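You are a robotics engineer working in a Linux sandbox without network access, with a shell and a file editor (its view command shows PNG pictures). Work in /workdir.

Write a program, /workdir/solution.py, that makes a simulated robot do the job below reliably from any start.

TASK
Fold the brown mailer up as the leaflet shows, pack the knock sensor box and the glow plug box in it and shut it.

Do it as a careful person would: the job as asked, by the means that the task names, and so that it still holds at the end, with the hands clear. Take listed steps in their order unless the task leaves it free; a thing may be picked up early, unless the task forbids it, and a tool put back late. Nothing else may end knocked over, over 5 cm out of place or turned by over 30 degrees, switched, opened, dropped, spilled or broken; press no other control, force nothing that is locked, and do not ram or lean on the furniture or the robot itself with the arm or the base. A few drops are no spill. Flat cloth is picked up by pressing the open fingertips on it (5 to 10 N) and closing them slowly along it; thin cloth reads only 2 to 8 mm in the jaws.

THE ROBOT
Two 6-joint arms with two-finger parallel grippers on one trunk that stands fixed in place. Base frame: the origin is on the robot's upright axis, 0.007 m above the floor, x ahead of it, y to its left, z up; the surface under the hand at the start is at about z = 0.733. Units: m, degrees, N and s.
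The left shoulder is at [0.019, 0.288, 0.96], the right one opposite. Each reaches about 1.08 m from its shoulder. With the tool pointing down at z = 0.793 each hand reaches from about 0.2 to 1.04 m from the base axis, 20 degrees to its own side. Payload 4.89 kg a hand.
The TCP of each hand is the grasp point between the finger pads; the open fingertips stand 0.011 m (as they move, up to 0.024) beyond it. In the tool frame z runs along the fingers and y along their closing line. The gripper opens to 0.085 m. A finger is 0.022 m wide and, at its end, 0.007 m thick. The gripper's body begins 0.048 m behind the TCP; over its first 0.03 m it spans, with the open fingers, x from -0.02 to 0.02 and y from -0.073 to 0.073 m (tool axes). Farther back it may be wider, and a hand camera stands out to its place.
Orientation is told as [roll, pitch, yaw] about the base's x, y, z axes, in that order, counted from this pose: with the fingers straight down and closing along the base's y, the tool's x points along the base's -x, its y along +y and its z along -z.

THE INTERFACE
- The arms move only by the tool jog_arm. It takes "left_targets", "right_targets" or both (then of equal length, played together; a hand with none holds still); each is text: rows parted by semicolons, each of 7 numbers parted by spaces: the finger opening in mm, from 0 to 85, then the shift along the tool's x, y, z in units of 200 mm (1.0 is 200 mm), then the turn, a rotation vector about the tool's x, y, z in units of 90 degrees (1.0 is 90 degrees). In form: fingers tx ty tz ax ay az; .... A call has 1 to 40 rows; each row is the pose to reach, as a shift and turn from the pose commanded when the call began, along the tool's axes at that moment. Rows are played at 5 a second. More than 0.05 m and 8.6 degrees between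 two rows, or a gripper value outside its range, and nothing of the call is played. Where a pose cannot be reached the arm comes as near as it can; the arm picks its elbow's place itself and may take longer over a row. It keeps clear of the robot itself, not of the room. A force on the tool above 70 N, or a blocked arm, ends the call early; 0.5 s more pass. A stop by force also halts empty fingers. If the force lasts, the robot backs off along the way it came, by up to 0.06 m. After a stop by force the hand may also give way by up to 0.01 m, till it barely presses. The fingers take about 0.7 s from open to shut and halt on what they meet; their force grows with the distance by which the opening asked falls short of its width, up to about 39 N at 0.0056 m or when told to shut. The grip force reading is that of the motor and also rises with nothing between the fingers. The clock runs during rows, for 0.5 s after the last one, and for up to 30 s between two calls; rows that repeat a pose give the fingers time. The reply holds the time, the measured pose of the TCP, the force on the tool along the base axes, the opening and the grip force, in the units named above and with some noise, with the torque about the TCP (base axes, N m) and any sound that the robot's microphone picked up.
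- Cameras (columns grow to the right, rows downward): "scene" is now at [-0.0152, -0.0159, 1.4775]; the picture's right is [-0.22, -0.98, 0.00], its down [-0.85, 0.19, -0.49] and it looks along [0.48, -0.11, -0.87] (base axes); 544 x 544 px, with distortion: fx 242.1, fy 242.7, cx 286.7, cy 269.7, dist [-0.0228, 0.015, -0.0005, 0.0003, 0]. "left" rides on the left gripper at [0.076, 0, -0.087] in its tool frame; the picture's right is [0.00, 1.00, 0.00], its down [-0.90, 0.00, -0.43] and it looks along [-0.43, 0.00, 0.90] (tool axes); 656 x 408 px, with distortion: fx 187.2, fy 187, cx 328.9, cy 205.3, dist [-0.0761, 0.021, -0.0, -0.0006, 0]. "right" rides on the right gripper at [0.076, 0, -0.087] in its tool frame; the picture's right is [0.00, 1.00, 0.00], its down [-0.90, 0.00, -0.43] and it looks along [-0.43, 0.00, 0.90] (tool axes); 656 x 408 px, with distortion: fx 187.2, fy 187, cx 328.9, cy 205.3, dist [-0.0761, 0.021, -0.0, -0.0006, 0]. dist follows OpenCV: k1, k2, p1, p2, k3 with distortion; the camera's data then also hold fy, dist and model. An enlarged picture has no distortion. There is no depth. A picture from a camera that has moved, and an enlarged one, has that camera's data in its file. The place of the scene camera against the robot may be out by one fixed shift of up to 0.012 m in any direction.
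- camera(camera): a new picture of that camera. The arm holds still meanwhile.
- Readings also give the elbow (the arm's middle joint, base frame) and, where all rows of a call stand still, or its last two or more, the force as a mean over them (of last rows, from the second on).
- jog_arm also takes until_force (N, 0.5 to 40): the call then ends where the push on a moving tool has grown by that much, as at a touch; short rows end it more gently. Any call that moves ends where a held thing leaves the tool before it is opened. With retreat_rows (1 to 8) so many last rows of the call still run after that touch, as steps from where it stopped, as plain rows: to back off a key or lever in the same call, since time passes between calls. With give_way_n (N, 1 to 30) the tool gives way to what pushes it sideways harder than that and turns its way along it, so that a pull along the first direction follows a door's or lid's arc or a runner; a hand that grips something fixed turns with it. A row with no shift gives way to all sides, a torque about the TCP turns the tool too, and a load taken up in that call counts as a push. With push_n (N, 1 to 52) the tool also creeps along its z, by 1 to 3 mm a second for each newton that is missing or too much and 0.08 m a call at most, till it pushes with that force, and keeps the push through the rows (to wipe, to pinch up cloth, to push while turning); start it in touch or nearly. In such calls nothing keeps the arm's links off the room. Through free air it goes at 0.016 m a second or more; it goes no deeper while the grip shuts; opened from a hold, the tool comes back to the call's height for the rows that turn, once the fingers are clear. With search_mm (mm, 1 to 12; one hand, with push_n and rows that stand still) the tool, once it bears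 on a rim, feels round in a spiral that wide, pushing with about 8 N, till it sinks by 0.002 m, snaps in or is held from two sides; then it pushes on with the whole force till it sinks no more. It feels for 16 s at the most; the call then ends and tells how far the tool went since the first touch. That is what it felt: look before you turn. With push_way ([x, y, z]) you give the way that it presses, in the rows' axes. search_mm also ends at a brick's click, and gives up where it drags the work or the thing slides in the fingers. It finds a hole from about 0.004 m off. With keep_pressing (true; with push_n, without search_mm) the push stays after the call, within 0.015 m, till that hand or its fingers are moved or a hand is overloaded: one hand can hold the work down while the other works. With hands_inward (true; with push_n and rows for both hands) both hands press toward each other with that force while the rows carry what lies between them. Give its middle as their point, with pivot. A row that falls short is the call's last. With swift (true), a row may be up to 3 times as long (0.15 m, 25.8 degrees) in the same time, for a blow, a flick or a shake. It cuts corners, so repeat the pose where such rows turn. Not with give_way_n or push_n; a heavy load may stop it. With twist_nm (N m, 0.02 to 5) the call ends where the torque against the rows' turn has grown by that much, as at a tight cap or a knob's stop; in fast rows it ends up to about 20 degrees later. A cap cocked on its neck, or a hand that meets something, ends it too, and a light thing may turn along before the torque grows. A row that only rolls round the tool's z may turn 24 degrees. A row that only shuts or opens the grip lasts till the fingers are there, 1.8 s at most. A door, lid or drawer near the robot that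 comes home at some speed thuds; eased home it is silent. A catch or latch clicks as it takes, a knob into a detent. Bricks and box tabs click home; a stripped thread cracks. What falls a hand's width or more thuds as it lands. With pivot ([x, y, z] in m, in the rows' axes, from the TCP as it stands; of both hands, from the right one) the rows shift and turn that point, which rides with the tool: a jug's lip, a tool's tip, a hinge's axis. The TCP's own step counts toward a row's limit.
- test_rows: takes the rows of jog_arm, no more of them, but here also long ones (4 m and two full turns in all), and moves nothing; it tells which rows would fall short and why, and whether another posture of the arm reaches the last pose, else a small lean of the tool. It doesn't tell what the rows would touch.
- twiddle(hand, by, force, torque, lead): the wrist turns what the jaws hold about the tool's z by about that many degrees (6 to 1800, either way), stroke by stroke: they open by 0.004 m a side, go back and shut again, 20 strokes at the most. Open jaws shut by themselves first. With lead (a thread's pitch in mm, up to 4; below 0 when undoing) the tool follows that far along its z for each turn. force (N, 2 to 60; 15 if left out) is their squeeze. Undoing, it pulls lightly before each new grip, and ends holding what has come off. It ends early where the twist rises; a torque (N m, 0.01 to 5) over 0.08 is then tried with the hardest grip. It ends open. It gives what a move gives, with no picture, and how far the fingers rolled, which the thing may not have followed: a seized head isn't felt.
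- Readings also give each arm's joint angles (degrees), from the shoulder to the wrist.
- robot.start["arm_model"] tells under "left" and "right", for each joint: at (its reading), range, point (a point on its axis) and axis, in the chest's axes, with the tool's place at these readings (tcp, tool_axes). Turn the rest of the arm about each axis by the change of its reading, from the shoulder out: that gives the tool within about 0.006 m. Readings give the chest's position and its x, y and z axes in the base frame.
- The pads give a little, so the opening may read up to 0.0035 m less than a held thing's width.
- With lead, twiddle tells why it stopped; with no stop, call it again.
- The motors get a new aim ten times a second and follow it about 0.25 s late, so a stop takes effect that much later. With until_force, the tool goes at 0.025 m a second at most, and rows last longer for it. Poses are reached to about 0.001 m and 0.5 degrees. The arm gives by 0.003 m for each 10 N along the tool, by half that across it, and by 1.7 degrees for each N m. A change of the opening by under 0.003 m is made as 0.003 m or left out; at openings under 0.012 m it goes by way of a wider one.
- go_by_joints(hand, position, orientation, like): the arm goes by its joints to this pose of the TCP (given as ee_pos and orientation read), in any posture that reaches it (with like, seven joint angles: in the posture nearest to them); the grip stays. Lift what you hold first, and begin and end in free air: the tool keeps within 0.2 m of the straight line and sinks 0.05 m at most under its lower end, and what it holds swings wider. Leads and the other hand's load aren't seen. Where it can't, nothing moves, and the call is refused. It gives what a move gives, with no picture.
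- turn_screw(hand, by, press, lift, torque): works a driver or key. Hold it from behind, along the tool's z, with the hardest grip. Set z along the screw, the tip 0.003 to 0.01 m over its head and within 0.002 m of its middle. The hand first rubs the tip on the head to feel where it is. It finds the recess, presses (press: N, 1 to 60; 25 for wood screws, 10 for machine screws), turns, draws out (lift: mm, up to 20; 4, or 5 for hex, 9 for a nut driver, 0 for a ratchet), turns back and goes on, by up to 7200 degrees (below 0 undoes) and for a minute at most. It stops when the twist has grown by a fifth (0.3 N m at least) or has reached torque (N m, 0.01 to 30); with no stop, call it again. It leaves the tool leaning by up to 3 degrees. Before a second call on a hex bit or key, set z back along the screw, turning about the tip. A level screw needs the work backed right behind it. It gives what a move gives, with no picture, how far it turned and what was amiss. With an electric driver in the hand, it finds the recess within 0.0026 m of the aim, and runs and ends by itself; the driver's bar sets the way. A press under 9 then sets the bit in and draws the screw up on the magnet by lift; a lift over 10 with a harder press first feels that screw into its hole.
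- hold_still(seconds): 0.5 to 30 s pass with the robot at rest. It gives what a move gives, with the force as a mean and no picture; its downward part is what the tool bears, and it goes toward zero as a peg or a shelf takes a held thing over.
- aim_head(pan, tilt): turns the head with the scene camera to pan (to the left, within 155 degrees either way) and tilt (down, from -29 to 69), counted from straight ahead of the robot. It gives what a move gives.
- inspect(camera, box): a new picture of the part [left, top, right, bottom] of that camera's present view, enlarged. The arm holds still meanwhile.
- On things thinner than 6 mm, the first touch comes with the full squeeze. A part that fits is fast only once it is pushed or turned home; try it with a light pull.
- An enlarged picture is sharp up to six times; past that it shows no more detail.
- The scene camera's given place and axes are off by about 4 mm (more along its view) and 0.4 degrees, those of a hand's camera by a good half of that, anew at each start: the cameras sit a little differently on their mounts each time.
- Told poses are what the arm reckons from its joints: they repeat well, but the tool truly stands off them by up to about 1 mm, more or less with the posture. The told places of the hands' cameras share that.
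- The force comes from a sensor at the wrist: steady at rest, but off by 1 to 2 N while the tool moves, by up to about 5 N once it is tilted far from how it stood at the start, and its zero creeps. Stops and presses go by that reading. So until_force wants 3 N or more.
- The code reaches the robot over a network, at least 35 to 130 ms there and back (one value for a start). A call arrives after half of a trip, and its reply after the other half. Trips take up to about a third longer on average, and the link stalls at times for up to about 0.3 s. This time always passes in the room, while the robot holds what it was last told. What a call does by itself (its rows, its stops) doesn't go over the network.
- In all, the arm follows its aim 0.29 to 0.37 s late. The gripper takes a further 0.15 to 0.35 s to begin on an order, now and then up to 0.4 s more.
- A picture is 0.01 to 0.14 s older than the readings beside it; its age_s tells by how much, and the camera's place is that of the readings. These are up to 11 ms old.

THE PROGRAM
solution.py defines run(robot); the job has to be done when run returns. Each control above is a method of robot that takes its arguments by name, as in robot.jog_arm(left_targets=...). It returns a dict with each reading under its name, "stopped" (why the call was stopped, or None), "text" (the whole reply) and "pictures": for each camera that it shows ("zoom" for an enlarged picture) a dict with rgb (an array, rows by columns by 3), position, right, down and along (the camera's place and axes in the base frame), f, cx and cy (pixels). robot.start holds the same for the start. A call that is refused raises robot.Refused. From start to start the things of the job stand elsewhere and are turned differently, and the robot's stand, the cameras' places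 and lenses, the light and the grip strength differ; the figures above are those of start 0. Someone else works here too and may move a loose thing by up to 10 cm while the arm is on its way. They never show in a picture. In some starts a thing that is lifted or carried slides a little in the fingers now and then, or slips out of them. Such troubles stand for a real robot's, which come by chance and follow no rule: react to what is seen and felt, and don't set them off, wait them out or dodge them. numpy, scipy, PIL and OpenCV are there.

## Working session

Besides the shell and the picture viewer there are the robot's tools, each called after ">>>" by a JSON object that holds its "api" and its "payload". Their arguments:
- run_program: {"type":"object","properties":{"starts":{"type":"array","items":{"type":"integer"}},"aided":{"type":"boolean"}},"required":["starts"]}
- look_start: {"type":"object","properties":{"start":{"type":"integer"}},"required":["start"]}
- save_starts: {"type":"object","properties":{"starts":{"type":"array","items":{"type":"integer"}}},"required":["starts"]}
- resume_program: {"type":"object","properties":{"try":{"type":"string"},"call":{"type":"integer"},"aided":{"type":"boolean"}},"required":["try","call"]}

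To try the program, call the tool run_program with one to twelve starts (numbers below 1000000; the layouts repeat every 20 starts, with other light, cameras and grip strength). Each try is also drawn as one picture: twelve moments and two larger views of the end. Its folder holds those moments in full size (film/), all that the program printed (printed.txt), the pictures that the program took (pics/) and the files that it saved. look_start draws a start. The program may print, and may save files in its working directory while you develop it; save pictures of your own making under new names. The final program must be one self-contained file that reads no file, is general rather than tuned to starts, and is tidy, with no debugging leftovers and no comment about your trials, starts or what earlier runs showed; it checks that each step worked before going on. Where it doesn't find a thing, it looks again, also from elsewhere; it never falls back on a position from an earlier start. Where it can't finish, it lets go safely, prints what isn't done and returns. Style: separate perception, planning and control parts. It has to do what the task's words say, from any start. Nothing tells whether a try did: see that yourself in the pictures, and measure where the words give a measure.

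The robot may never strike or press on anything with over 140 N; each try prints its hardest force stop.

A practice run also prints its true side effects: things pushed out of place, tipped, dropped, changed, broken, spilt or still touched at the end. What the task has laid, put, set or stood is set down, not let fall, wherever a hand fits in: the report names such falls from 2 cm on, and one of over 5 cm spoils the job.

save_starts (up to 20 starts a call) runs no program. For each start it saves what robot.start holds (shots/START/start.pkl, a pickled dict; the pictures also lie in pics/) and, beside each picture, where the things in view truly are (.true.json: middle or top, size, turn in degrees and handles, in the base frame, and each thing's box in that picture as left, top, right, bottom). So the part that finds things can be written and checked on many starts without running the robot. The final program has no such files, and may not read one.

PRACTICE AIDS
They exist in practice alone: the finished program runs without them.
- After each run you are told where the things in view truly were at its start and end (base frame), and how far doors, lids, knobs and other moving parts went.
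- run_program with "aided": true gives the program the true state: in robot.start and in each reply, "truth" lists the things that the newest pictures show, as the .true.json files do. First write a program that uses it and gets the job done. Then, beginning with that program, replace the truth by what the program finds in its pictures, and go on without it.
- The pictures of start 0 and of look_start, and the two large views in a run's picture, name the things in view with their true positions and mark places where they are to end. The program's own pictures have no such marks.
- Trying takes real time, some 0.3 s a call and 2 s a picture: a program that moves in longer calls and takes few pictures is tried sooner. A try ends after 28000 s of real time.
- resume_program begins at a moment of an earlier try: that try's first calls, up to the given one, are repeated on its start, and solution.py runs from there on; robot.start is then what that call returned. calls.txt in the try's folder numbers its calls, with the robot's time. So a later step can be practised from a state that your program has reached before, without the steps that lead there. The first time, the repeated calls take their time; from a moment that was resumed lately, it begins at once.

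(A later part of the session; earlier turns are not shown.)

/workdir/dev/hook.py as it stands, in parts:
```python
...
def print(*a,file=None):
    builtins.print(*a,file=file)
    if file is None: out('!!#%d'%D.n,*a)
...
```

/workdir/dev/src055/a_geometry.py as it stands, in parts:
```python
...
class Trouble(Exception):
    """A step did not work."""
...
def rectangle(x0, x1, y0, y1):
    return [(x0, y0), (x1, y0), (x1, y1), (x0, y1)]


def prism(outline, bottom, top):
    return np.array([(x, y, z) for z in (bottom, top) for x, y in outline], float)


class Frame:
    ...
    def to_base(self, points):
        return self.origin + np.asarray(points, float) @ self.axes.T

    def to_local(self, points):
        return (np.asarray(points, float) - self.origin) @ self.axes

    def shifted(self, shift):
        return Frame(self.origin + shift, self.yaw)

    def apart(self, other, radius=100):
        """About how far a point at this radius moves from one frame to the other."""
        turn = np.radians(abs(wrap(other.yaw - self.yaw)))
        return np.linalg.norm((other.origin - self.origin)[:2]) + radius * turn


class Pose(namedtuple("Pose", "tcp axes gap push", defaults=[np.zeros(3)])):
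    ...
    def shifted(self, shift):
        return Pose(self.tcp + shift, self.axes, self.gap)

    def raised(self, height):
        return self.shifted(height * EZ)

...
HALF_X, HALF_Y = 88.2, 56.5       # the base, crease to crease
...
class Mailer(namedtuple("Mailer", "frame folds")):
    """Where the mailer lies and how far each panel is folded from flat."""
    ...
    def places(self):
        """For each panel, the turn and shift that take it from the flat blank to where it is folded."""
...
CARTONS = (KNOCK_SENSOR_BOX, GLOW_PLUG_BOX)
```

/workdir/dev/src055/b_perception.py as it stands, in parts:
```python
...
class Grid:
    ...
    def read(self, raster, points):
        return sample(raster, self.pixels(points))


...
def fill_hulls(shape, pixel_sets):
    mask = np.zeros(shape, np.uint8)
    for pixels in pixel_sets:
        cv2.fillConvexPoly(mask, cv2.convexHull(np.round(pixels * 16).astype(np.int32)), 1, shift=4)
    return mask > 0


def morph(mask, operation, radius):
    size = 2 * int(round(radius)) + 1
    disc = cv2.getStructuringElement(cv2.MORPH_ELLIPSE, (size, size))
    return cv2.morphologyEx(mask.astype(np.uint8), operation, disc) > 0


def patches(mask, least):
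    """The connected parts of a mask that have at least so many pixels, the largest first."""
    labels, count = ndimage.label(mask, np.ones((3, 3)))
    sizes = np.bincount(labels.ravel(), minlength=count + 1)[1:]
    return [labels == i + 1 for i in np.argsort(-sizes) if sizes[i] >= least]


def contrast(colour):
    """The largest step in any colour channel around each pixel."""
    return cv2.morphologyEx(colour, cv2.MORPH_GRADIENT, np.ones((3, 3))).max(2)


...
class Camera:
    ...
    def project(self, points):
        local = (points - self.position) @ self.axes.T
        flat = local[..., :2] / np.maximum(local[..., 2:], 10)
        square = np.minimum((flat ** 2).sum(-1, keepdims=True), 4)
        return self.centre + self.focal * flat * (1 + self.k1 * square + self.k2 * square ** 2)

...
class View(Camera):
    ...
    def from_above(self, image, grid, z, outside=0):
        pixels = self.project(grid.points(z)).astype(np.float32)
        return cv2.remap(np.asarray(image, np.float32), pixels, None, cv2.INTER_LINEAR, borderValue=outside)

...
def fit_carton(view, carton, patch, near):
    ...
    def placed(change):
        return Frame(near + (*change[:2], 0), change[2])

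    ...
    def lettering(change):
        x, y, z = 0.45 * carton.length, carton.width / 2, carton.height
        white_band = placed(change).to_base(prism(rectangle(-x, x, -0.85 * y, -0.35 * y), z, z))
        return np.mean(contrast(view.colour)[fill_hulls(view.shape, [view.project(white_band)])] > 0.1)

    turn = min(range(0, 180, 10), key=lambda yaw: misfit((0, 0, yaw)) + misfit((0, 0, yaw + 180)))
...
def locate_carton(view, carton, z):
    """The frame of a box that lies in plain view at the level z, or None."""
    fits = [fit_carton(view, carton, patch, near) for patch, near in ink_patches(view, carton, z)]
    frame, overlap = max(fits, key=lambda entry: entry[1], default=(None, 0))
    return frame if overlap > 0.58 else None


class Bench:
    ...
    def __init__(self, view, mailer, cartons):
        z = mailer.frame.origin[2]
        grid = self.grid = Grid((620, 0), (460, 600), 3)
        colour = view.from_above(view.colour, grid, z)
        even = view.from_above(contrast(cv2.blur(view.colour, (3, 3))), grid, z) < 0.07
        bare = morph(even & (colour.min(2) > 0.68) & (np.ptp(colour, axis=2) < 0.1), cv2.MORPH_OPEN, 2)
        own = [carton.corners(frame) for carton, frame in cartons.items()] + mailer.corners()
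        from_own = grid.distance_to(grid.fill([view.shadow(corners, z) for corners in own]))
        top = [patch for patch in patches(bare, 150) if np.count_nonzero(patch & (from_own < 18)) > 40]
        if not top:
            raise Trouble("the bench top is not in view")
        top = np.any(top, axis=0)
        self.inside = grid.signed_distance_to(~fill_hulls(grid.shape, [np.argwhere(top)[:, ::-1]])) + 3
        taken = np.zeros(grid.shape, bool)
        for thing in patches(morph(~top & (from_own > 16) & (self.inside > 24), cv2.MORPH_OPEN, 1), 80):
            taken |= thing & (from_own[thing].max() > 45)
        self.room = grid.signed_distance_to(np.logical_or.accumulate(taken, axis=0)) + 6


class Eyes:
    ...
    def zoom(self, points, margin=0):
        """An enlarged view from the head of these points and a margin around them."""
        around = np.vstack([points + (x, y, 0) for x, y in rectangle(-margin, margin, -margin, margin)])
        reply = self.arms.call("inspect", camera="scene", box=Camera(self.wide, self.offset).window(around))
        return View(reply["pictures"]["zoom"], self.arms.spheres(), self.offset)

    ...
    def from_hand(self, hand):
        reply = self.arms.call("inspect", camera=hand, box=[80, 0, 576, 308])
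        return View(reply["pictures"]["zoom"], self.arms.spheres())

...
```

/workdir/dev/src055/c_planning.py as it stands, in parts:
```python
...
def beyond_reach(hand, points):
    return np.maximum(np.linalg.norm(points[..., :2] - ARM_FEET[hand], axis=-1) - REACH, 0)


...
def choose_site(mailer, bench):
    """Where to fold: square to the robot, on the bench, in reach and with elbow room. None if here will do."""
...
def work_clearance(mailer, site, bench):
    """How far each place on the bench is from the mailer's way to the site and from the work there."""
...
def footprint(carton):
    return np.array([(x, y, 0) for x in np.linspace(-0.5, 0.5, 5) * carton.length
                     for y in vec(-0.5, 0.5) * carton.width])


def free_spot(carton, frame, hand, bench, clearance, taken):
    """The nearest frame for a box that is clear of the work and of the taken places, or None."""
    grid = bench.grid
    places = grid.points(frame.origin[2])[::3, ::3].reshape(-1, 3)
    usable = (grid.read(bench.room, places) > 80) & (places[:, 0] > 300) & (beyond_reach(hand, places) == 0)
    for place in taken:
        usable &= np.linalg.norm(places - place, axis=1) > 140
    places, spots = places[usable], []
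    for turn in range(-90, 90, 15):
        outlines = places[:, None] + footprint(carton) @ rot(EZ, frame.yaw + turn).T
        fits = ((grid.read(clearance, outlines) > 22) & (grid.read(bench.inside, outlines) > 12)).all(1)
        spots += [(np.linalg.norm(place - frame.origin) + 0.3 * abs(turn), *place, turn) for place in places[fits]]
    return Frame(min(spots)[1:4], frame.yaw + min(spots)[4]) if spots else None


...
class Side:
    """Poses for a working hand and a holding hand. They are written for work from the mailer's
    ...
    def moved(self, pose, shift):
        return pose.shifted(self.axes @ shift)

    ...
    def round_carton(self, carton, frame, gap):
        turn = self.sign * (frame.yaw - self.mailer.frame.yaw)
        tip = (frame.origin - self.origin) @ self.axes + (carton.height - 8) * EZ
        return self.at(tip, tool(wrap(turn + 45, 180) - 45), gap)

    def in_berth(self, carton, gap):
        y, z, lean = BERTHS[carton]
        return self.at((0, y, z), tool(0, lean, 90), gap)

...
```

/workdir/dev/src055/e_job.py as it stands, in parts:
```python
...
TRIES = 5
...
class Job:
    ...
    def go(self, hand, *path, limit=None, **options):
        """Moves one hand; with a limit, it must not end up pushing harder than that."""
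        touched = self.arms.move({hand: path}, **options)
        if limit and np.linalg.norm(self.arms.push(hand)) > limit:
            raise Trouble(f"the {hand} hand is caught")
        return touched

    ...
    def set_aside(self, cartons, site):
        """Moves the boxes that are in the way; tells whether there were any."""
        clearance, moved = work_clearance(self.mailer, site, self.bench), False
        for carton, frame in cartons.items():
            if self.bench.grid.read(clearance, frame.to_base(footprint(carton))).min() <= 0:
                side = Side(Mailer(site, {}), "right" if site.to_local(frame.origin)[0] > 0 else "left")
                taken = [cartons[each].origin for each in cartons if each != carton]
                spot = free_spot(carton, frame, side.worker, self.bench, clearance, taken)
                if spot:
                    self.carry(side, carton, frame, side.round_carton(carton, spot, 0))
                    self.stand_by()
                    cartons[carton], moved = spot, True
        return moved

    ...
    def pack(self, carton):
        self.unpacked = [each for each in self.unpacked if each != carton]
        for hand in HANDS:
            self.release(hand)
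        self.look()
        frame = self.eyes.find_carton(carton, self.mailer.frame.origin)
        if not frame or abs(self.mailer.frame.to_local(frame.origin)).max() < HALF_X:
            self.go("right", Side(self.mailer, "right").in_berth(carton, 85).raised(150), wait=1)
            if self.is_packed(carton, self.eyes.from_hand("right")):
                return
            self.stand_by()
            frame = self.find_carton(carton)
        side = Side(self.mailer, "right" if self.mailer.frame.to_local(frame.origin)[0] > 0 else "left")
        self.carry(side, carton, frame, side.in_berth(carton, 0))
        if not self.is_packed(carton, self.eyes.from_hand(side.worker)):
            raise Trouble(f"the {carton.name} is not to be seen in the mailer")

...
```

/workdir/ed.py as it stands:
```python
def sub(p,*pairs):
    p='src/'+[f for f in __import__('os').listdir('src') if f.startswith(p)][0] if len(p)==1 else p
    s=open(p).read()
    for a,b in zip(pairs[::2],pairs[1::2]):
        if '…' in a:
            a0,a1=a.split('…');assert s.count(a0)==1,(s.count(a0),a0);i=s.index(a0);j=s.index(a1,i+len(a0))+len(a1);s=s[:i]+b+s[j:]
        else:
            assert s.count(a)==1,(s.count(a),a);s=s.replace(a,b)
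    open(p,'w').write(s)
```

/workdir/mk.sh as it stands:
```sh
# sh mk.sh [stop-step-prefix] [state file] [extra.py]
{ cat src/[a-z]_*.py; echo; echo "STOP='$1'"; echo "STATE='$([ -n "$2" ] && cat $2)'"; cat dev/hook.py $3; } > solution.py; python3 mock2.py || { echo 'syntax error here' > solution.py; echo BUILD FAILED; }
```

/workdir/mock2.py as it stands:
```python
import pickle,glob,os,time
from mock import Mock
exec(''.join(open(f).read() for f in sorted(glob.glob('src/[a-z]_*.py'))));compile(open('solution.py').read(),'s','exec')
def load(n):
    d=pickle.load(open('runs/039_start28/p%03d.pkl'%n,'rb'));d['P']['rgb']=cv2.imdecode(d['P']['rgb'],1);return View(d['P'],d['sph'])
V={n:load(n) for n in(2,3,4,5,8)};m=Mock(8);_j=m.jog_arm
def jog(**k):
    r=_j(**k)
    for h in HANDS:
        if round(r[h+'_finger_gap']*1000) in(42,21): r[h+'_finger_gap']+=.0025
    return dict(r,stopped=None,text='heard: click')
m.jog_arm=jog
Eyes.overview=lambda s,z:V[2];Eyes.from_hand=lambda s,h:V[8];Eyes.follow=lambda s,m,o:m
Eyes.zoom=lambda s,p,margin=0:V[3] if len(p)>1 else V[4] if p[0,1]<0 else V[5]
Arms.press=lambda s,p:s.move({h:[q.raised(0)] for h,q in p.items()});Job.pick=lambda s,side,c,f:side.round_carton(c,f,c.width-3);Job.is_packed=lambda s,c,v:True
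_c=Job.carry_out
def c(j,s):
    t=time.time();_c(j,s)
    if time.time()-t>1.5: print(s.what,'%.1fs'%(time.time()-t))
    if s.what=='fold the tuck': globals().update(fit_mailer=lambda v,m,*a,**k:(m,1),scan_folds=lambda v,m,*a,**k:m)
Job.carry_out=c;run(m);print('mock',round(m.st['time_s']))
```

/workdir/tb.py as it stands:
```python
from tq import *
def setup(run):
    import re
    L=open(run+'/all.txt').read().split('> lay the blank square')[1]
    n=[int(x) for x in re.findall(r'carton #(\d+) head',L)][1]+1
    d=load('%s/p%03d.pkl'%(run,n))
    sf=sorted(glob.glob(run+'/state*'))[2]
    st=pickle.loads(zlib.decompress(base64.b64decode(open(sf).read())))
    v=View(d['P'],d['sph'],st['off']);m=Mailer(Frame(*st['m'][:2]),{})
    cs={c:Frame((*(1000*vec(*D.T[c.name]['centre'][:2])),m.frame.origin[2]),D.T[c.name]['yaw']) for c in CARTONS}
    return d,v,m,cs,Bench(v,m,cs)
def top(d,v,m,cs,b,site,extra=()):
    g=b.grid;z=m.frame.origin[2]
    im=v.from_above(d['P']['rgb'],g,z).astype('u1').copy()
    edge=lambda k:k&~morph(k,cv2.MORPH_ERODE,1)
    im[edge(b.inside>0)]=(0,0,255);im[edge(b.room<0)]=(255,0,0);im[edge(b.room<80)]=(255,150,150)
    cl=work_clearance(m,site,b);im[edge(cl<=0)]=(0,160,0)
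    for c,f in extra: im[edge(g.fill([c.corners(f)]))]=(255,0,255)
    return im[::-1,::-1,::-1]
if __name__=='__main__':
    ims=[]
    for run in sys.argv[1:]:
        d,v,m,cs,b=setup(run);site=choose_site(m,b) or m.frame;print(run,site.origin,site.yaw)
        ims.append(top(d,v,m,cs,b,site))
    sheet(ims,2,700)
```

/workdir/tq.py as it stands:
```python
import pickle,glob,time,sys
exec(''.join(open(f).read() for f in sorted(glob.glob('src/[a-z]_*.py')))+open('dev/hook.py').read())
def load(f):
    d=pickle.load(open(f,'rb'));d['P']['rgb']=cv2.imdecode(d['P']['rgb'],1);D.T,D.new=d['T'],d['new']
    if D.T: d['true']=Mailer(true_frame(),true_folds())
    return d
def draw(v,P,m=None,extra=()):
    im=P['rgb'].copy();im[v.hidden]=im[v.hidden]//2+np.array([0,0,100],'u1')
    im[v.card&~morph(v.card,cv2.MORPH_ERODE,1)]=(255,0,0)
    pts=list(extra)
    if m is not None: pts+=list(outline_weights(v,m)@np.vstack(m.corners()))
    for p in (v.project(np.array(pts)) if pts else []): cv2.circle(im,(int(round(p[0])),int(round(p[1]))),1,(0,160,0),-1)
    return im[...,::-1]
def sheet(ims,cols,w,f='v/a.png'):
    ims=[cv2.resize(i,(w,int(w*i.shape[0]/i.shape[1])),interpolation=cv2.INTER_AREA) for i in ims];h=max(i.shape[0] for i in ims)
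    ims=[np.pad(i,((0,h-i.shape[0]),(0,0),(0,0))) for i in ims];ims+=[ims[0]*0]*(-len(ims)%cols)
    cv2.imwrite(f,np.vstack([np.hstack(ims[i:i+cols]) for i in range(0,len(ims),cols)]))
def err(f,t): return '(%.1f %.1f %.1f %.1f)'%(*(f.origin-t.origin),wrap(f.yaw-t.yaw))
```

```bash
cd /workdir && python3 - <<'EOF'
from ed import sub
sub('b', '''        taken = np.zeros(grid.shape, bool)
        for thing in patches(morph(~top & (from_own > 16) & (self.inside > 24), cv2.MORPH_OPEN, 1), 80):''',
'''        in_view, taken = view.from_above(~view.hidden, grid, z) == 1, np.zeros(grid.shape, bool)
        for thing in patches(morph(in_view & ~top & (from_own > 16) & (self.inside > 24), cv2.MORPH_OPEN, 1), 80):''',
'''        white_band = placed(change).to_base(prism(rectangle(-x, x, -0.85 * y, -0.35 * y), z, z))
        return np.mean(contrast(view.colour)[fill_hulls(view.shape, [view.project(white_band)])] > 0.1)
''', '''        corners = placed(change).to_base(prism(rectangle(-x, x, -0.85 * y, -0.35 * y), z, z))
        white_band = fill_hulls(view.shape, [view.project(corners)])
        return np.count_nonzero(white_band & (contrast(view.colour) > 0.1)) / max(white_band.sum(), 1)
''')
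sub('e', '''    def pick(self, side, carton, frame):…        self.go(side.worker, grip.raised(20))
''', '''    def sight(self, side, carton, expected):
        """Takes the hand over a box and finds it anew; from aside, if glare and the arm spoil the views."""
        above, level = side.round_carton(carton, expected, carton.width + 25).raised(110), expected.origin[2]
        for aside in (0, 90):
            self.go(side.worker, above.shifted(aside * above.axes[:, 0]), wait=2)
            frame = (locate_carton(self.eyes.from_hand(side.worker), carton, level)
                     or locate_carton(self.eyes.zoom(expected.origin[None], 100), carton, level))
            if frame:
                return frame
        raise Trouble(f"the {carton.name} is not where it was")

    def pick(self, side, carton, frame):
        """Grips a box across its width; returns the pose of the grip."""
        for _ in range(TRIES):
            expected, frame = frame, self.sight(side, carton, frame)
            if frame.apart(expected, 0) < 8:
                break
        grip = side.round_carton(carton, frame, carton.width + 25)
        self.go(side.worker, grip.raised(100), grip.raised(20))
''',
'''            self.go("right", Side(self.mailer, "right").in_berth(carton, 85).raised(150), wait=1)
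''', '''            side = Side(self.mailer, "right")
            self.go("right", side.moved(side.in_berth(carton, 85), (60, 0, 150)), wait=1)
''',
'''spot = free_spot(carton, frame, side.worker, self.bench, clearance, taken)''', '''spot = free_spot(carton, frame, side, self.bench, clearance, taken)''')
sub('c', '''def free_spot(carton, frame, hand, bench, clearance, taken):
    """The nearest frame for a box that is clear of the work and of the taken places, or None."""''',
'''def free_spot(carton, frame, side, bench, clearance, taken):
    """The nearest frame for a box on this side of the mailer, clear of the work and of the taken places, or None."""''',
'''    usable = (grid.read(bench.room, places) > 80) & (places[:, 0] > 300) & (beyond_reach(hand, places) == 0)
''', '''    usable = ((grid.read(bench.room, places) > 80) & (places[:, 0] > 300) & (beyond_reach(side.worker, places) == 0)
              & ((places - side.origin) @ side.axes[:, 0] > HALF_X))
''')
EOF
cat > /tmp/t2.py <<'EOF'
import sys;sys.path.insert(0,'.')
from tb import *
ims=[]
rng=np.random.default_rng(0)
for run in sorted(glob.glob('runs/055_*')+glob.glob('runs/052_*')):
    d,v,m,cs,b=setup(run);site=choose_site(m,b) or m.frame
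    m2=Mailer(site,{'back wall':93,'front wall':95,'lid':-40,'tuck':35});s2=choose_site(m2,b) or site
    res=[]
    for mm,ss in((m,site),(m2,s2)):
      cl=work_clearance(mm,ss,b)
      for c in CARTONS:
        side=Side(Mailer(ss,{}),'right' if ss.to_local(cs[c].origin)[0]>0 else 'left')
        sp=free_spot(c,cs[c],side,b,cl,[cs[o].origin for o in cs if o!=c])
        res.append((int(b.grid.read(cl,cs[c].to_base(footprint(c))).min()),sp and int(sp.apart(cs[c],0))))
    print(run[5:],site.origin[:2].round(),round(site.yaw),s2.origin[:2].round(),round(s2.yaw),res)
    ims.append(top(d,v,m,cs,b,site))
sheet(ims,5,380)
EOF
python3 /tmp/t2.py
```

```text
052_start21 [395.  28.] -88 [480.   0.] -90 [(106, 4), (50, 3), (27, 4), (55, 3)]
052_start48 [425. -60.] -90 [495. -60.] -90 [(-8, 56), (40, 1), (-8, 33), (47, 1)]
052_start49 [490.  40.] -90 [490.  40.] -90 [(23, 3), (0, 3), (23, 3), (0, 3)]
052_start55 [400.  40.] -90 [490.  40.] -90 [(0, 32), (6, 6), (0, 23), (46, 3)]
052_start56 [485.  20.] -90 [485.  20.] -90 [(35, 2), (88, 5), (35, 2), (159, 5)]
052_start58 [405.   0.] -90 [480.   0.] -90 [(114, 8), (37, 16), (94, 8), (50, 16)]
052_start59 [430. -80.] -90 [500. -80.] -90 [(12, 1), (34, 4), (24, 1), (52, 4)]
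052_start67 [615. 160.] -84 [640.  40.] -90 [(155, 14), (-8, 156), (71, 14), (-8, 125)]
055_start70 [ 454. -127.] -90 [ 515. -140.] -90 [(0, 22), (49, 4), (0, 31), (22, 4)]
055_start71 [365. -80.] -90 [465. -40.] -90 [(45, 4), (4, 11), (71, 4), (0, 61)]
055_start72 [440. -60.] -90 [495. -60.] -90 [(-8, 52), (31, 4), (-8, 57), (18, 4)]
055_start73 [ 510. -120.] -90 [ 510. -120.] -90 [(24, 6), (45, 4), (24, 6), (52, 4)]
055_start74 [380. -40.] -90 [485. -40.] -90 [(0, 5), (-8, 5), (26, 5), (7, 5)]
055_start75 [400.  40.] -90 [490.  40.] -90 [(0, 32), (7, 6), (0, 23), (46, 3)]
055_start76 [485.  20.] -90 [485.  20.] -90 [(35, 2), (90, 5), (35, 2), (159, 5)]
055_start77 [440. -80.] -90 [500. -80.] -90 [(56, 13), (45, 2), (60, 13), (60, 2)]
055_start78 [410.   0.] -90 [480.   0.] -90 [(112, 2), (34, 17), (94, 2), (50, 17)]
055_start79 [440. -80.] -90 [500. -80.] -90 [(12, 1), (34, 4), (24, 1), (52, 4)]
```

View /workdir/v/a.png

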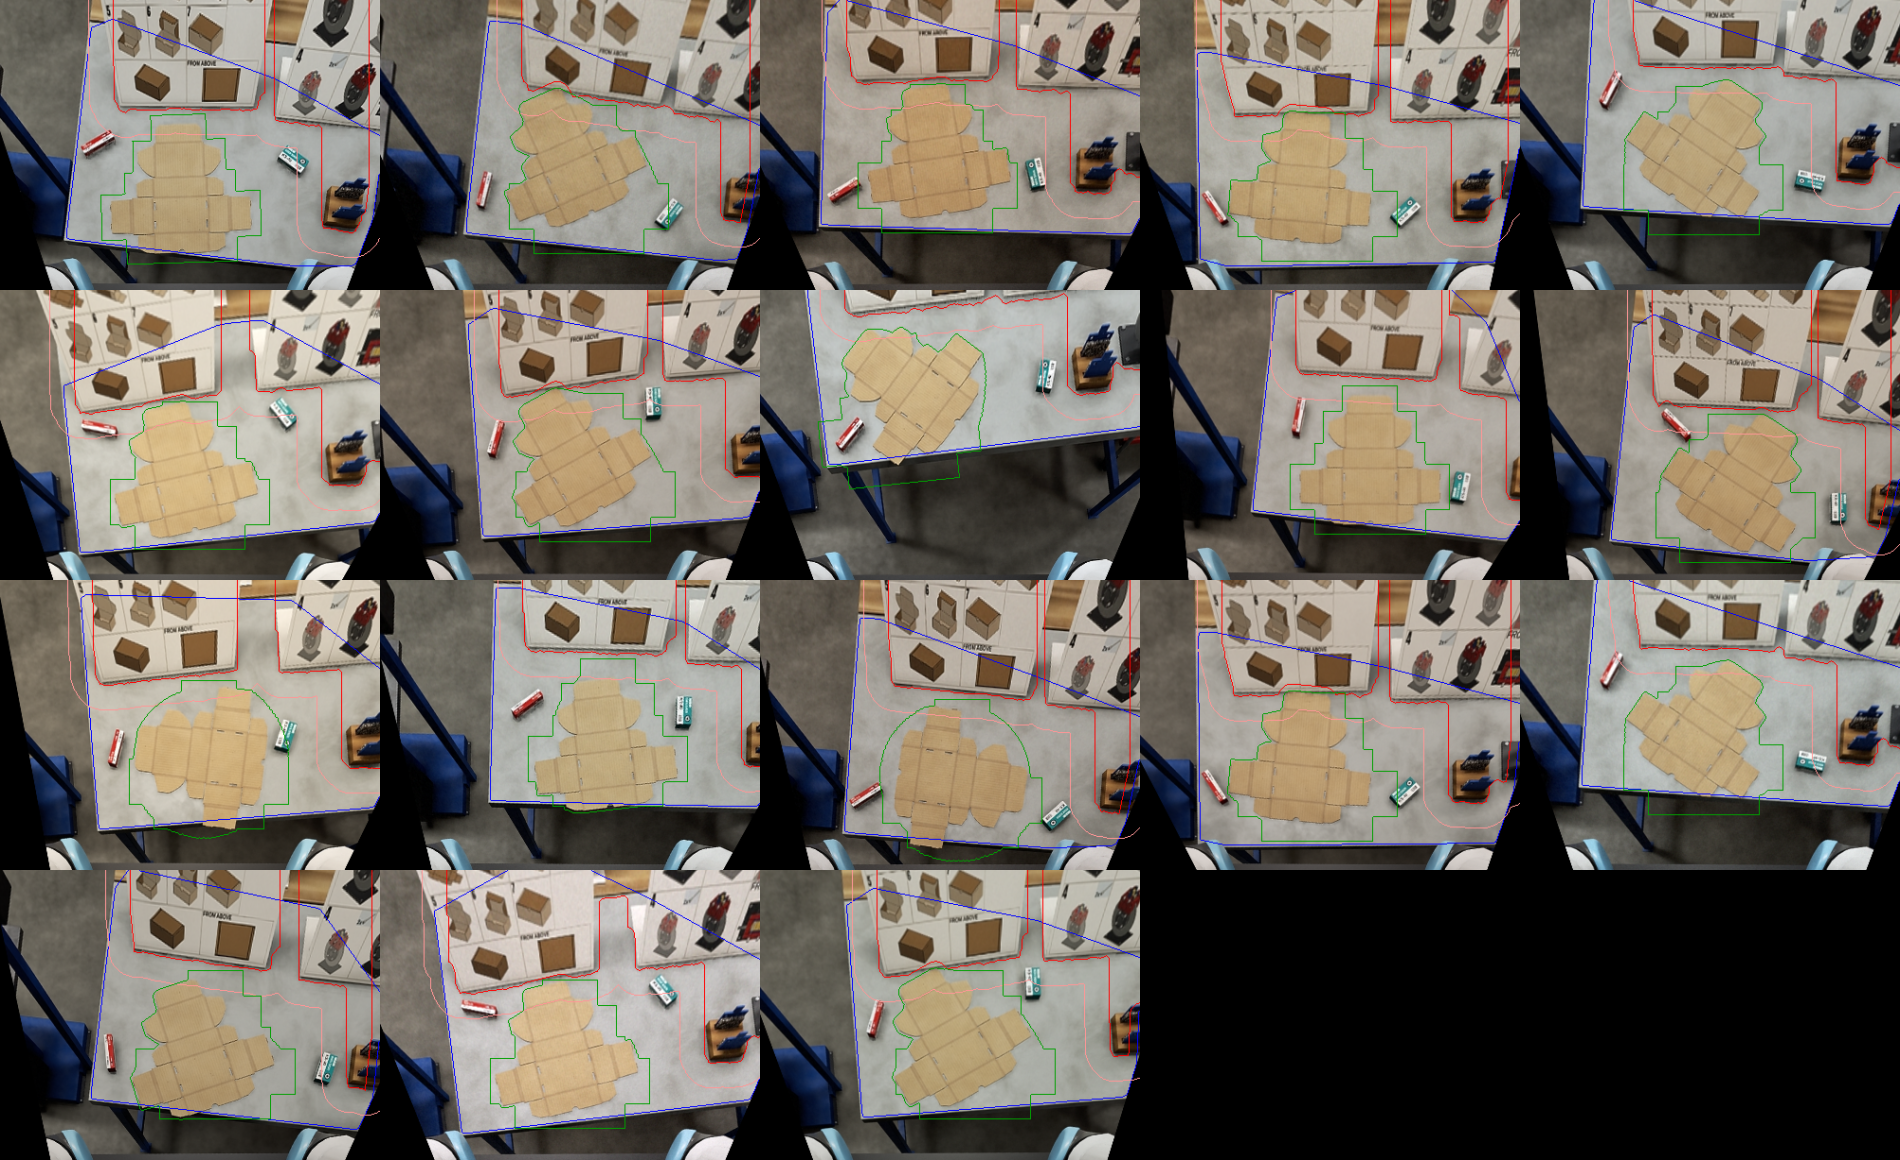

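```bash
cd /workdir && sh mk.sh
```

```text
The mailer is folded, packed and shut.
mock 598
```

>>> {"api": "run_program", "payload": {"starts": [80,81,82,83,84,85,86,87,88,71], "aided": true}}

```text
start 80: the program ran to its end; ended at 766 s after 389 calls; force stops 0; side effects: none; picture: runs/056_start80/film.png
truly, at the start (base frame, m): brown mailer middle [0.509, -0.042, 0.735], turned -157.0 degrees; knock sensor box middle [0.483, -0.344, 0.742], turned -44.0 degrees; brown mailer inside top [0.511, -0.046, 0.736], turned -157.0 degrees; glow plug box middle [0.629, 0.207, 0.744], turned 34.0 degrees; brown mailer tuck flap middle [0.608, -0.279, 0.735], turned to -0.0 degrees (shut 90.0, open 0.0); brown mailer left front ear middle [0.577, 0.08, 0.735], turned to -0.0 degrees (shut 90.0, open 0.0); brown mailer right lid wing middle [0.484, -0.242, 0.735], turned to 0.0 degrees (shut 90.0, open 0.0); brown mailer left inner wall middle [0.684, 0.031, 0.735], turned to 0.0 degrees (shut 90.0, open 0.0); brown mailer left wall top middle [0.652, 0.018, 0.735], turned to 0.0 degrees (shut 90.0, open 0.0); brown mailer lid middle [0.576, -0.203, 0.735], turned to -0.0 degrees (shut 90.0, open 0.0); brown mailer left outer wall middle [0.62, 0.004, 0.735], turned to -0.0 degrees (shut 90.0, open 0.0); caliper pad middle [0.512, -0.574, 0.781], turned -93.0 degrees; caliper pad middle [0.575, -0.578, 0.781], turned 87.0 degrees; brown mailer right back ear middle [0.441, -0.164, 0.735], turned to 0.0 degrees (shut 90.0, open 0.0); pad holder middle [0.544, -0.576, 0.745], turned -93.0 degrees; brown mailer front wall middle [0.475, 0.039, 0.735], turned to 0.0 degrees (shut 90.0, open 0.0)
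truly, at the end (base frame, m): brown mailer middle [0.507, -0.099, 0.735], turned -91.0 degrees; knock sensor box middle [0.524, -0.102, 0.745], turned 88.0 degrees; brown mailer inside top [0.511, -0.099, 0.736], turned -91.0 degrees; glow plug box middle [0.485, -0.103, 0.747], turned -93.0 degrees; lift table pump lever middle [0.697, 0.567, 1.01], turned to -0.0 degrees (shut 0.0, open 28.0); brown mailer right wall top middle [0.506, -0.184, 0.798], turned to 90.7 degrees (shut 90.0, open 0.0); caliper pad middle [0.512, -0.574, 0.781], turned -93.0 degrees; brown mailer right front ear middle [0.474, -0.184, 0.765], turned to 89.5 degrees (shut 90.0, open 0.0); brown mailer right outer wall middle [0.506, -0.187, 0.767], turned to 89.6 degrees (shut 90.0, open 0.0); caliper pad middle [0.575, -0.578, 0.781], turned 87.0 degrees; brown mailer right inner wall middle [0.506, -0.18, 0.767], turned to 88.7 degrees (shut 90.0, open 0.0); brown mailer right lid wing middle [0.507, -0.172, 0.773], turned to 100.1 degrees (shut 90.0, open 0.0); brown mailer right back ear middle [0.537, -0.184, 0.765], turned to 89.5 degrees (shut 90.0, open 0.0); pad holder middle [0.544, -0.576, 0.745], turned -93.0 degrees; brown mailer lid middle [0.507, -0.099, 0.796], turned to 91.2 degrees (shut 90.0, open 0.0); brown mailer front wall middle [0.45, -0.098, 0.766], turned to 89.2 degrees (shut 90.0, open 0.0)
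truly, parts that move: brown mailer tuck flap turns from 90 (shut) to 0 (open) degrees: -0 at the start, -0.1 to 108.4 on the way, 88.4 at the end; brown mailer left front ear turns from 90 (shut) to 0 (open) degrees: -0 at the start, -78.9 to 145.4 on the way, 89.5 at the end; brown mailer right lid wing turns from 90 (shut) to 0 (open) degrees: 0 at the start, -1 to 172 on the way, 100.1 at the end; brown mailer left inner wall turns from 90 (shut) to 0 (open) degrees: 0 at the start, 0 to 137.3 on the way, 89.6 at the end; brown mailer left wall top turns from 90 (shut) to 0 (open) degrees: 0 at the start, -3.3 to 91.3 on the way, 89.7 at the end; brown mailer lid turns from 90 (shut) to 0 (open) degrees: -0 at the start, -75.9 to 91.2 on the way, 91.2 at the end; brown mailer left outer wall turns from 90 (shut) to 0 (open) degrees: -0 at the start, -0 to 90.4 on the way, 89.6 at the end; brown mailer right back ear turns from 90 (shut) to 0 (open) degrees: 0 at the start, -78.8 to 147.9 on the way, 89.5 at the end
Trying to lay the blank square: the knock sensor box slipped out.
The mailer is folded, packed and shut.

start 81: the program ran to its end; ended at 737 s after 368 calls; force stops 0; side effects: none; picture: runs/056_start81/film.png
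truly, at the start (base frame, m): brown mailer middle [0.396, 0.028, 0.736], turned -88.0 degrees; knock sensor box middle [0.561, -0.322, 0.743], turned -127.0 degrees; brown mailer inside top [0.4, 0.028, 0.737], turned -88.0 degrees; glow plug box middle [0.612, 0.285, 0.745], turned -60.0 degrees; lift table pump lever middle [0.633, 0.655, 1.011], turned to -0.0 degrees (shut 0.0, open 28.0); caliper pad middle [0.445, -0.481, 0.782], turned 83.0 degrees; leaflet middle [0.773, -0.489, 0.867], turned -97.0 degrees; brown mailer right inner wall middle [0.401, -0.161, 0.736], turned to 0.0 degrees (shut 90.0, open 0.0); brown mailer right lid wing middle [0.573, -0.067, 0.736], turned to 0.0 degrees (shut 90.0, open 0.0); brown mailer right back ear middle [0.486, -0.08, 0.736], turned to 0.0 degrees (shut 90.0, open 0.0); brown mailer left lid wing middle [0.567, 0.133, 0.736], turned to 0.0 degrees (shut 90.0, open 0.0); brown mailer right wall top middle [0.4, -0.127, 0.736], turned to 0.0 degrees (shut 90.0, open 0.0); lift table release valve middle [0.756, 0.678, 0.829], turned to -0.0 degrees (shut 0.0, open 90.0); caliper pad middle [0.381, -0.473, 0.782], turned -97.0 degrees; pad holder middle [0.413, -0.477, 0.746], turned -97.0 degrees; brown mailer right outer wall middle [0.399, -0.092, 0.736], turned to -0.0 degrees (shut 90.0, open 0.0)
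truly, at the end (base frame, m): brown mailer middle [0.48, 0.001, 0.736], turned -91.0 degrees; knock sensor box middle [0.496, 0.002, 0.746], turned -90.0 degrees; brown mailer inside top [0.484, 0.001, 0.737], turned -91.0 degrees; glow plug box middle [0.455, 0.003, 0.748], turned -91.0 degrees; caliper pad middle [0.445, -0.481, 0.782], turned 83.0 degrees; caliper pad middle [0.381, -0.473, 0.782], turned -97.0 degrees; lift table pump lever middle [0.633, 0.655, 1.011], turned to -0.0 degrees (shut 0.0, open 28.0); pad holder middle [0.413, -0.477, 0.746], turned -97.0 degrees; brown mailer left wall top middle [0.481, 0.086, 0.799], turned to 89.6 degrees (shut 90.0, open 0.0); brown mailer right wall top middle [0.479, -0.084, 0.799], turned to 89.5 degrees (shut 90.0, open 0.0); leaflet middle [0.773, -0.489, 0.867], turned -97.0 degrees; brown mailer left outer wall middle [0.481, 0.089, 0.768], turned to 89.6 degrees (shut 90.0, open 0.0); brown mailer left front ear middle [0.449, 0.086, 0.766], turned to 89.5 degrees (shut 90.0, open 0.0); brown mailer right outer wall middle [0.479, -0.088, 0.768], turned to 89.6 degrees (shut 90.0, open 0.0); brown mailer right front ear middle [0.448, -0.084, 0.766], turned to 89.5 degrees (shut 90.0, open 0.0); brown mailer left inner wall middle [0.481, 0.082, 0.768], turned to 89.8 degrees (shut 90.0, open 0.0)
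truly, parts that move: lift table pump lever turns from 0 (shut) to 28 (open) degrees: -0 at the start, -0 to -0 on the way, -0 at the end; brown mailer right inner wall turns from 90 (shut) to 0 (open) degrees: 0 at the start, 0 to 137.1 on the way, 89.9 at the end; brown mailer right lid wing turns from 90 (shut) to 0 (open) degrees: 0 at the start, -1.3 to 172 on the way, 101.6 at the end; brown mailer right back ear turns from 90 (shut) to 0 (open) degrees: 0 at the start, -78.8 to 147.2 on the way, 89.5 at the end; brown mailer left lid wing turns from 90 (shut) to 0 (open) degrees: 0 at the start, -0.3 to 172 on the way, 101.7 at the end; brown mailer right wall top turns from 90 (shut) to 0 (open) degrees: 0 at the start, -3.3 to 90.6 on the way, 89.5 at the end; lift table release valve turns from 0 (shut) to 90 (open) degrees: -0 at the start, -0 to -0 on the way, -0 at the end; brown mailer right outer wall turns from 90 (shut) to 0 (open) degrees: -0 at the start, -0 to 90.4 on the way, 89.6 at the end
The mailer is folded, packed and shut.

start 82: the program ran to its end; ended at 781 s after 408 calls; force stops 0; side effects: none; picture: runs/056_start82/film.png
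truly, at the start (base frame, m): brown mailer middle [0.435, -0.027, 0.738], turned -122.0 degrees; knock sensor box middle [0.472, -0.336, 0.745], turned -69.0 degrees; brown mailer inside top [0.438, -0.029, 0.739], turned -122.0 degrees; glow plug box middle [0.497, 0.257, 0.747], turned 68.0 degrees; leaflet middle [0.8, -0.446, 0.869], turned -89.0 degrees; caliper pad middle [0.474, -0.481, 0.784], turned 91.0 degrees; brown mailer left inner wall middle [0.536, 0.133, 0.738], turned to 0.0 degrees (shut 90.0, open 0.0); brown mailer left wall top middle [0.517, 0.104, 0.738], turned to 0.0 degrees (shut 90.0, open 0.0); brown mailer right lid wing middle [0.529, -0.205, 0.738], turned to 0.0 degrees (shut 90.0, open 0.0); brown mailer left outer wall middle [0.499, 0.075, 0.738], turned to -0.0 degrees (shut 90.0, open 0.0); caliper pad middle [0.41, -0.481, 0.784], turned -89.0 degrees; pad holder middle [0.442, -0.481, 0.748], turned -89.0 degrees; brown mailer left front ear middle [0.42, 0.112, 0.738], turned to -0.0 degrees (shut 90.0, open 0.0); brown mailer tuck flap middle [0.652, -0.164, 0.738], turned to -0.0 degrees (shut 90.0, open 0.0); brown mailer left back ear middle [0.567, 0.02, 0.738], turned to 0.0 degrees (shut 90.0, open 0.0); brown mailer lid middle [0.582, -0.12, 0.738], turned to -0.0 degrees (shut 90.0, open 0.0)
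truly, at the end (base frame, m): brown mailer middle [0.461, 0.001, 0.738], turned -89.0 degrees; knock sensor box middle [0.478, -0.002, 0.748], turned -88.0 degrees; brown mailer inside top [0.465, 0.001, 0.739], turned -89.0 degrees; glow plug box middle [0.438, -0.001, 0.75], turned 92.0 degrees; lift table pump lever middle [0.513, 0.67, 1.012], turned to -0.0 degrees (shut 0.0, open 28.0); caliper pad middle [0.41, -0.481, 0.784], turned -89.0 degrees; caliper pad middle [0.474, -0.481, 0.784], turned 91.0 degrees; pad holder middle [0.442, -0.481, 0.748], turned -89.0 degrees; brown mailer left wall top middle [0.461, 0.086, 0.801], turned to 90.0 degrees (shut 90.0, open 0.0); brown mailer right wall top middle [0.462, -0.084, 0.801], turned to 89.9 degrees (shut 90.0, open 0.0); brown mailer left outer wall middle [0.46, 0.09, 0.769], turned to 89.6 degrees (shut 90.0, open 0.0); brown mailer right outer wall middle [0.462, -0.087, 0.769], turned to 89.6 degrees (shut 90.0, open 0.0); brown mailer left front ear middle [0.429, 0.086, 0.768], turned to 89.5 degrees (shut 90.0, open 0.0); brown mailer right front ear middle [0.431, -0.084, 0.768], turned to 89.5 degrees (shut 90.0, open 0.0); brown mailer left inner wall middle [0.461, 0.082, 0.77], turned to 89.4 degrees (shut 90.0, open 0.0); brown mailer right inner wall middle [0.462, -0.08, 0.77], turned to 89.4 degrees (shut 90.0, open 0.0)
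truly, parts that move: brown mailer left inner wall turns from 90 (shut) to 0 (open) degrees: 0 at the start, 0 to 135.8 on the way, 89.4 at the end; brown mailer left wall top turns from 90 (shut) to 0 (open) degrees: 0 at the start, -3 to 91.5 on the way, 90 at the end; brown mailer right lid wing turns from 90 (shut) to 0 (open) degrees: 0 at the start, -2.3 to 172 on the way, 101.4 at the end; brown mailer left outer wall turns from 90 (shut) to 0 (open) degrees: -0 at the start, -0 to 90.4 on the way, 89.6 at the end; brown mailer left front ear turns from 90 (shut) to 0 (open) degrees: -0 at the start, -78.9 to 147.9 on the way, 89.5 at the end; brown mailer tuck flap turns from 90 (shut) to 0 (open) degrees: -0 at the start, -0.1 to 107.5 on the way, 88.4 at the end; brown mailer left back ear turns from 90 (shut) to 0 (open) degrees: 0 at the start, -78.8 to 145.8 on the way, 89.5 at the end; brown mailer lid turns from 90 (shut) to 0 (open) degrees: -0 at the start, -76.5 to 91.2 on the way, 91.2 at the end
The mailer is folded, packed and shut.

start 83: the program ran to its end; ended at 784 s after 371 calls; force stops 0; side effects: none; picture: runs/056_start83/film.png
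truly, at the start (base frame, m): brown mailer middle [0.533, 0.097, 0.744], turned -52.0 degrees; knock sensor box middle [0.542, -0.254, 0.751], turned -136.0 degrees; brown mailer inside top [0.536, 0.1, 0.745], turned -52.0 degrees; glow plug box middle [0.482, 0.349, 0.753], turned 38.0 degrees; brown mailer left lid wing middle [0.609, 0.284, 0.744], turned to 0.0 degrees (shut 90.0, open 0.0); brown mailer left back ear middle [0.534, 0.237, 0.744], turned to 0.0 degrees (shut 90.0, open 0.0); brown mailer left inner wall middle [0.417, 0.246, 0.744], turned to 0.0 degrees (shut 90.0, open 0.0); brown mailer left wall top middle [0.438, 0.219, 0.744], turned to 0.0 degrees (shut 90.0, open 0.0); brown mailer left outer wall middle [0.459, 0.192, 0.744], turned to -0.0 degrees (shut 90.0, open 0.0); brown mailer lid middle [0.67, 0.205, 0.744], turned to -0.0 degrees (shut 90.0, open 0.0); caliper pad middle [0.649, -0.373, 0.79], turned 93.0 degrees; caliper pad middle [0.585, -0.376, 0.79], turned -87.0 degrees; brown mailer back wall middle [0.602, 0.152, 0.744], turned to -0.0 degrees (shut 90.0, open 0.0); brown mailer tuck flap middle [0.736, 0.256, 0.744], turned to -0.0 degrees (shut 90.0, open 0.0); pad holder middle [0.617, -0.375, 0.754], turned -87.0 degrees; brown mailer right inner wall middle [0.649, -0.052, 0.744], turned to 0.0 degrees (shut 90.0, open 0.0)
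truly, at the end (base frame, m): brown mailer middle [0.514, 0.099, 0.744], turned -88.0 degrees; knock sensor box middle [0.529, 0.102, 0.754], turned -88.0 degrees; brown mailer inside top [0.518, 0.099, 0.745], turned -88.0 degrees; glow plug box middle [0.49, 0.101, 0.756], turned -88.0 degrees; caliper pad middle [0.585, -0.376, 0.79], turned -87.0 degrees; brown mailer left wall top middle [0.51, 0.184, 0.807], turned to 90.7 degrees (shut 90.0, open 0.0); caliper pad middle [0.649, -0.373, 0.79], turned 93.0 degrees; pad holder middle [0.617, -0.375, 0.754], turned -87.0 degrees; brown mailer left front ear middle [0.479, 0.183, 0.774], turned to 89.5 degrees (shut 90.0, open 0.0); brown mailer left outer wall middle [0.51, 0.187, 0.776], turned to 89.6 degrees (shut 90.0, open 0.0); brown mailer left inner wall middle [0.511, 0.18, 0.776], turned to 88.7 degrees (shut 90.0, open 0.0); brown mailer left lid wing middle [0.512, 0.171, 0.782], turned to 101.6 degrees (shut 90.0, open 0.0); brown mailer left back ear middle [0.541, 0.185, 0.773], turned to 89.5 degrees (shut 90.0, open 0.0); brown mailer lid middle [0.514, 0.099, 0.805], turned to 91.2 degrees (shut 90.0, open 0.0); brown mailer front wall middle [0.457, 0.097, 0.775], turned to 89.2 degrees (shut 90.0, open 0.0); brown mailer tuck flap middle [0.46, 0.097, 0.774], turned to 88.4 degrees (shut 90.0, open 0.0)
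truly, parts that move: brown mailer left lid wing turns from 90 (shut) to 0 (open) degrees: 0 at the start, -1.8 to 172 on the way, 101.6 at the end; brown mailer left back ear turns from 90 (shut) to 0 (open) degrees: 0 at the start, -78.8 to 147.6 on the way, 89.5 at the end; brown mailer left inner wall turns from 90 (shut) to 0 (open) degrees: 0 at the start, 0 to 136.7 on the way, 88.7 at the end; brown mailer left wall top turns from 90 (shut) to 0 (open) degrees: 0 at the start, -3.1 to 91.9 on the way, 90.7 at the end; brown mailer left outer wall turns from 90 (shut) to 0 (open) degrees: -0 at the start, -0 to 90.4 on the way, 89.6 at the end; brown mailer lid turns from 90 (shut) to 0 (open) degrees: -0 at the start, -76.7 to 91.2 on the way, 91.2 at the end; brown mailer back wall turns from 90 (shut) to 0 (open) degrees: -0 at the start, -0 to 122.3 on the way, 91.2 at the end; brown mailer tuck flap turns from 90 (shut) to 0 (open) degrees: -0 at the start, -0.1 to 107.9 on the way, 88.4 at the end
The mailer is folded, packed and shut.

start 84: the program ran to its end; ended at 730 s after 363 calls; force stops 0; side effects: none; picture: runs/056_start84/film.png
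truly, at the start (base frame, m): brown mailer middle [0.486, -0.109, 0.748], turned -76.0 degrees; knock sensor box middle [0.513, -0.382, 0.755], turned 170.0 degrees; brown mailer inside top [0.49, -0.108, 0.749], turned -76.0 degrees; glow plug box middle [0.542, 0.242, 0.757], turned -169.0 degrees; brown mailer left inner wall middle [0.439, 0.074, 0.748], turned to 0.0 degrees (shut 90.0, open 0.0); brown mailer left back ear middle [0.542, 0.019, 0.748], turned to 0.0 degrees (shut 90.0, open 0.0); brown mailer left wall top middle [0.447, 0.041, 0.748], turned to 0.0 degrees (shut 90.0, open 0.0); brown mailer left lid wing middle [0.63, 0.031, 0.748], turned to 0.0 degrees (shut 90.0, open 0.0); brown mailer left outer wall middle [0.456, 0.007, 0.748], turned to -0.0 degrees (shut 90.0, open 0.0); leaflet middle [0.846, -0.556, 0.879], turned -92.0 degrees; brown mailer right inner wall middle [0.533, -0.293, 0.748], turned to 0.0 degrees (shut 90.0, open 0.0); brown mailer right wall top middle [0.524, -0.259, 0.748], turned to 0.0 degrees (shut 90.0, open 0.0); caliper pad middle [0.519, -0.576, 0.794], turned 88.0 degrees; brown mailer left front ear middle [0.375, -0.024, 0.748], turned to -0.0 degrees (shut 90.0, open 0.0); brown mailer right back ear middle [0.597, -0.194, 0.748], turned to 0.0 degrees (shut 90.0, open 0.0); brown mailer back wall middle [0.571, -0.087, 0.748], turned to -0.0 degrees (shut 90.0, open 0.0)
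truly, at the end (base frame, m): brown mailer middle [0.506, -0.101, 0.748], turned -90.0 degrees; knock sensor box middle [0.523, -0.102, 0.758], turned -91.0 degrees; brown mailer inside top [0.51, -0.101, 0.749], turned -90.0 degrees; glow plug box middle [0.481, -0.099, 0.76], turned 90.0 degrees; lift table pump lever middle [0.609, 0.572, 1.023], turned to -0.0 degrees (shut 0.0, open 28.0); caliper pad middle [0.455, -0.574, 0.794], turned -92.0 degrees; brown mailer right wall top middle [0.505, -0.186, 0.811], turned to 90.3 degrees (shut 90.0, open 0.0); caliper pad middle [0.519, -0.576, 0.794], turned 88.0 degrees; pad holder middle [0.487, -0.575, 0.758], turned -92.0 degrees; brown mailer right front ear middle [0.474, -0.185, 0.778], turned to 89.5 degrees (shut 90.0, open 0.0); brown mailer right outer wall middle [0.505, -0.189, 0.78], turned to 89.6 degrees (shut 90.0, open 0.0); brown mailer right inner wall middle [0.505, -0.182, 0.78], turned to 89.0 degrees (shut 90.0, open 0.0); brown mailer right lid wing middle [0.506, -0.173, 0.786], turned to 101.2 degrees (shut 90.0, open 0.0); brown mailer right back ear middle [0.536, -0.186, 0.778], turned to 89.5 degrees (shut 90.0, open 0.0); brown mailer lid middle [0.506, -0.101, 0.809], turned to 91.2 degrees (shut 90.0, open 0.0); brown mailer front wall middle [0.449, -0.1, 0.779], turned to 89.2 degrees (shut 90.0, open 0.0)
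truly, parts that move: brown mailer left inner wall turns from 90 (shut) to 0 (open) degrees: 0 at the start, 0 to 133.9 on the way, 88.7 at the end; brown mailer left back ear turns from 90 (shut) to 0 (open) degrees: 0 at the start, -78.8 to 147.9 on the way, 89.5 at the end; brown mailer left wall top turns from 90 (shut) to 0 (open) degrees: 0 at the start, -3 to 92.2 on the way, 90.7 at the end; brown mailer left lid wing turns from 90 (shut) to 0 (open) degrees: 0 at the start, -0.1 to 171.5 on the way, 101.2 at the end; brown mailer left outer wall turns from 90 (shut) to 0 (open) degrees: -0 at the start, -0 to 90.4 on the way, 89.6 at the end; brown mailer right inner wall turns from 90 (shut) to 0 (open) degrees: 0 at the start, 0 to 133.9 on the way, 89 at the end; brown mailer right wall top turns from 90 (shut) to 0 (open) degrees: 0 at the start, -3.1 to 91.7 on the way, 90.3 at the end; brown mailer left front ear turns from 90 (shut) to 0 (open) degrees: -0 at the start, -78.9 to 147.1 on the way, 89.5 at the end
Trying to pack the glow plug box: the glow plug box slipped out.
The mailer is folded, packed and shut.

start 85: the program ran to its end; ended at 825 s after 432 calls; force stops 0; side effects: none; picture: runs/056_start85/film.png
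truly, at the start (base frame, m): brown mailer middle [0.481, -0.026, 0.746], turned -155.0 degrees; knock sensor box middle [0.373, -0.275, 0.753], turned 6.0 degrees; brown mailer inside top [0.482, -0.03, 0.747], turned -155.0 degrees; glow plug box middle [0.483, 0.246, 0.755], turned 129.0 degrees; brown mailer tuck flap middle [0.588, -0.26, 0.746], turned to -0.0 degrees (shut 90.0, open 0.0); caliper pad middle [0.508, -0.511, 0.792], turned 90.0 degrees; brown mailer lid middle [0.553, -0.185, 0.746], turned to -0.0 degrees (shut 90.0, open 0.0); brown mailer right lid wing middle [0.462, -0.227, 0.746], turned to 0.0 degrees (shut 90.0, open 0.0); leaflet middle [0.834, -0.48, 0.877], turned -90.0 degrees; caliper pad middle [0.444, -0.512, 0.792], turned -90.0 degrees; pad holder middle [0.476, -0.511, 0.756], turned -90.0 degrees; brown mailer left lid wing middle [0.645, -0.144, 0.746], turned to 0.0 degrees (shut 90.0, open 0.0); brown mailer back wall middle [0.517, -0.106, 0.746], turned to -0.0 degrees (shut 90.0, open 0.0); brown mailer right back ear middle [0.417, -0.151, 0.746], turned to 0.0 degrees (shut 90.0, open 0.0); brown mailer left front ear middle [0.545, 0.098, 0.746], turned to -0.0 degrees (shut 90.0, open 0.0); brown mailer left back ear middle [0.617, -0.059, 0.746], turned to 0.0 degrees (shut 90.0, open 0.0)
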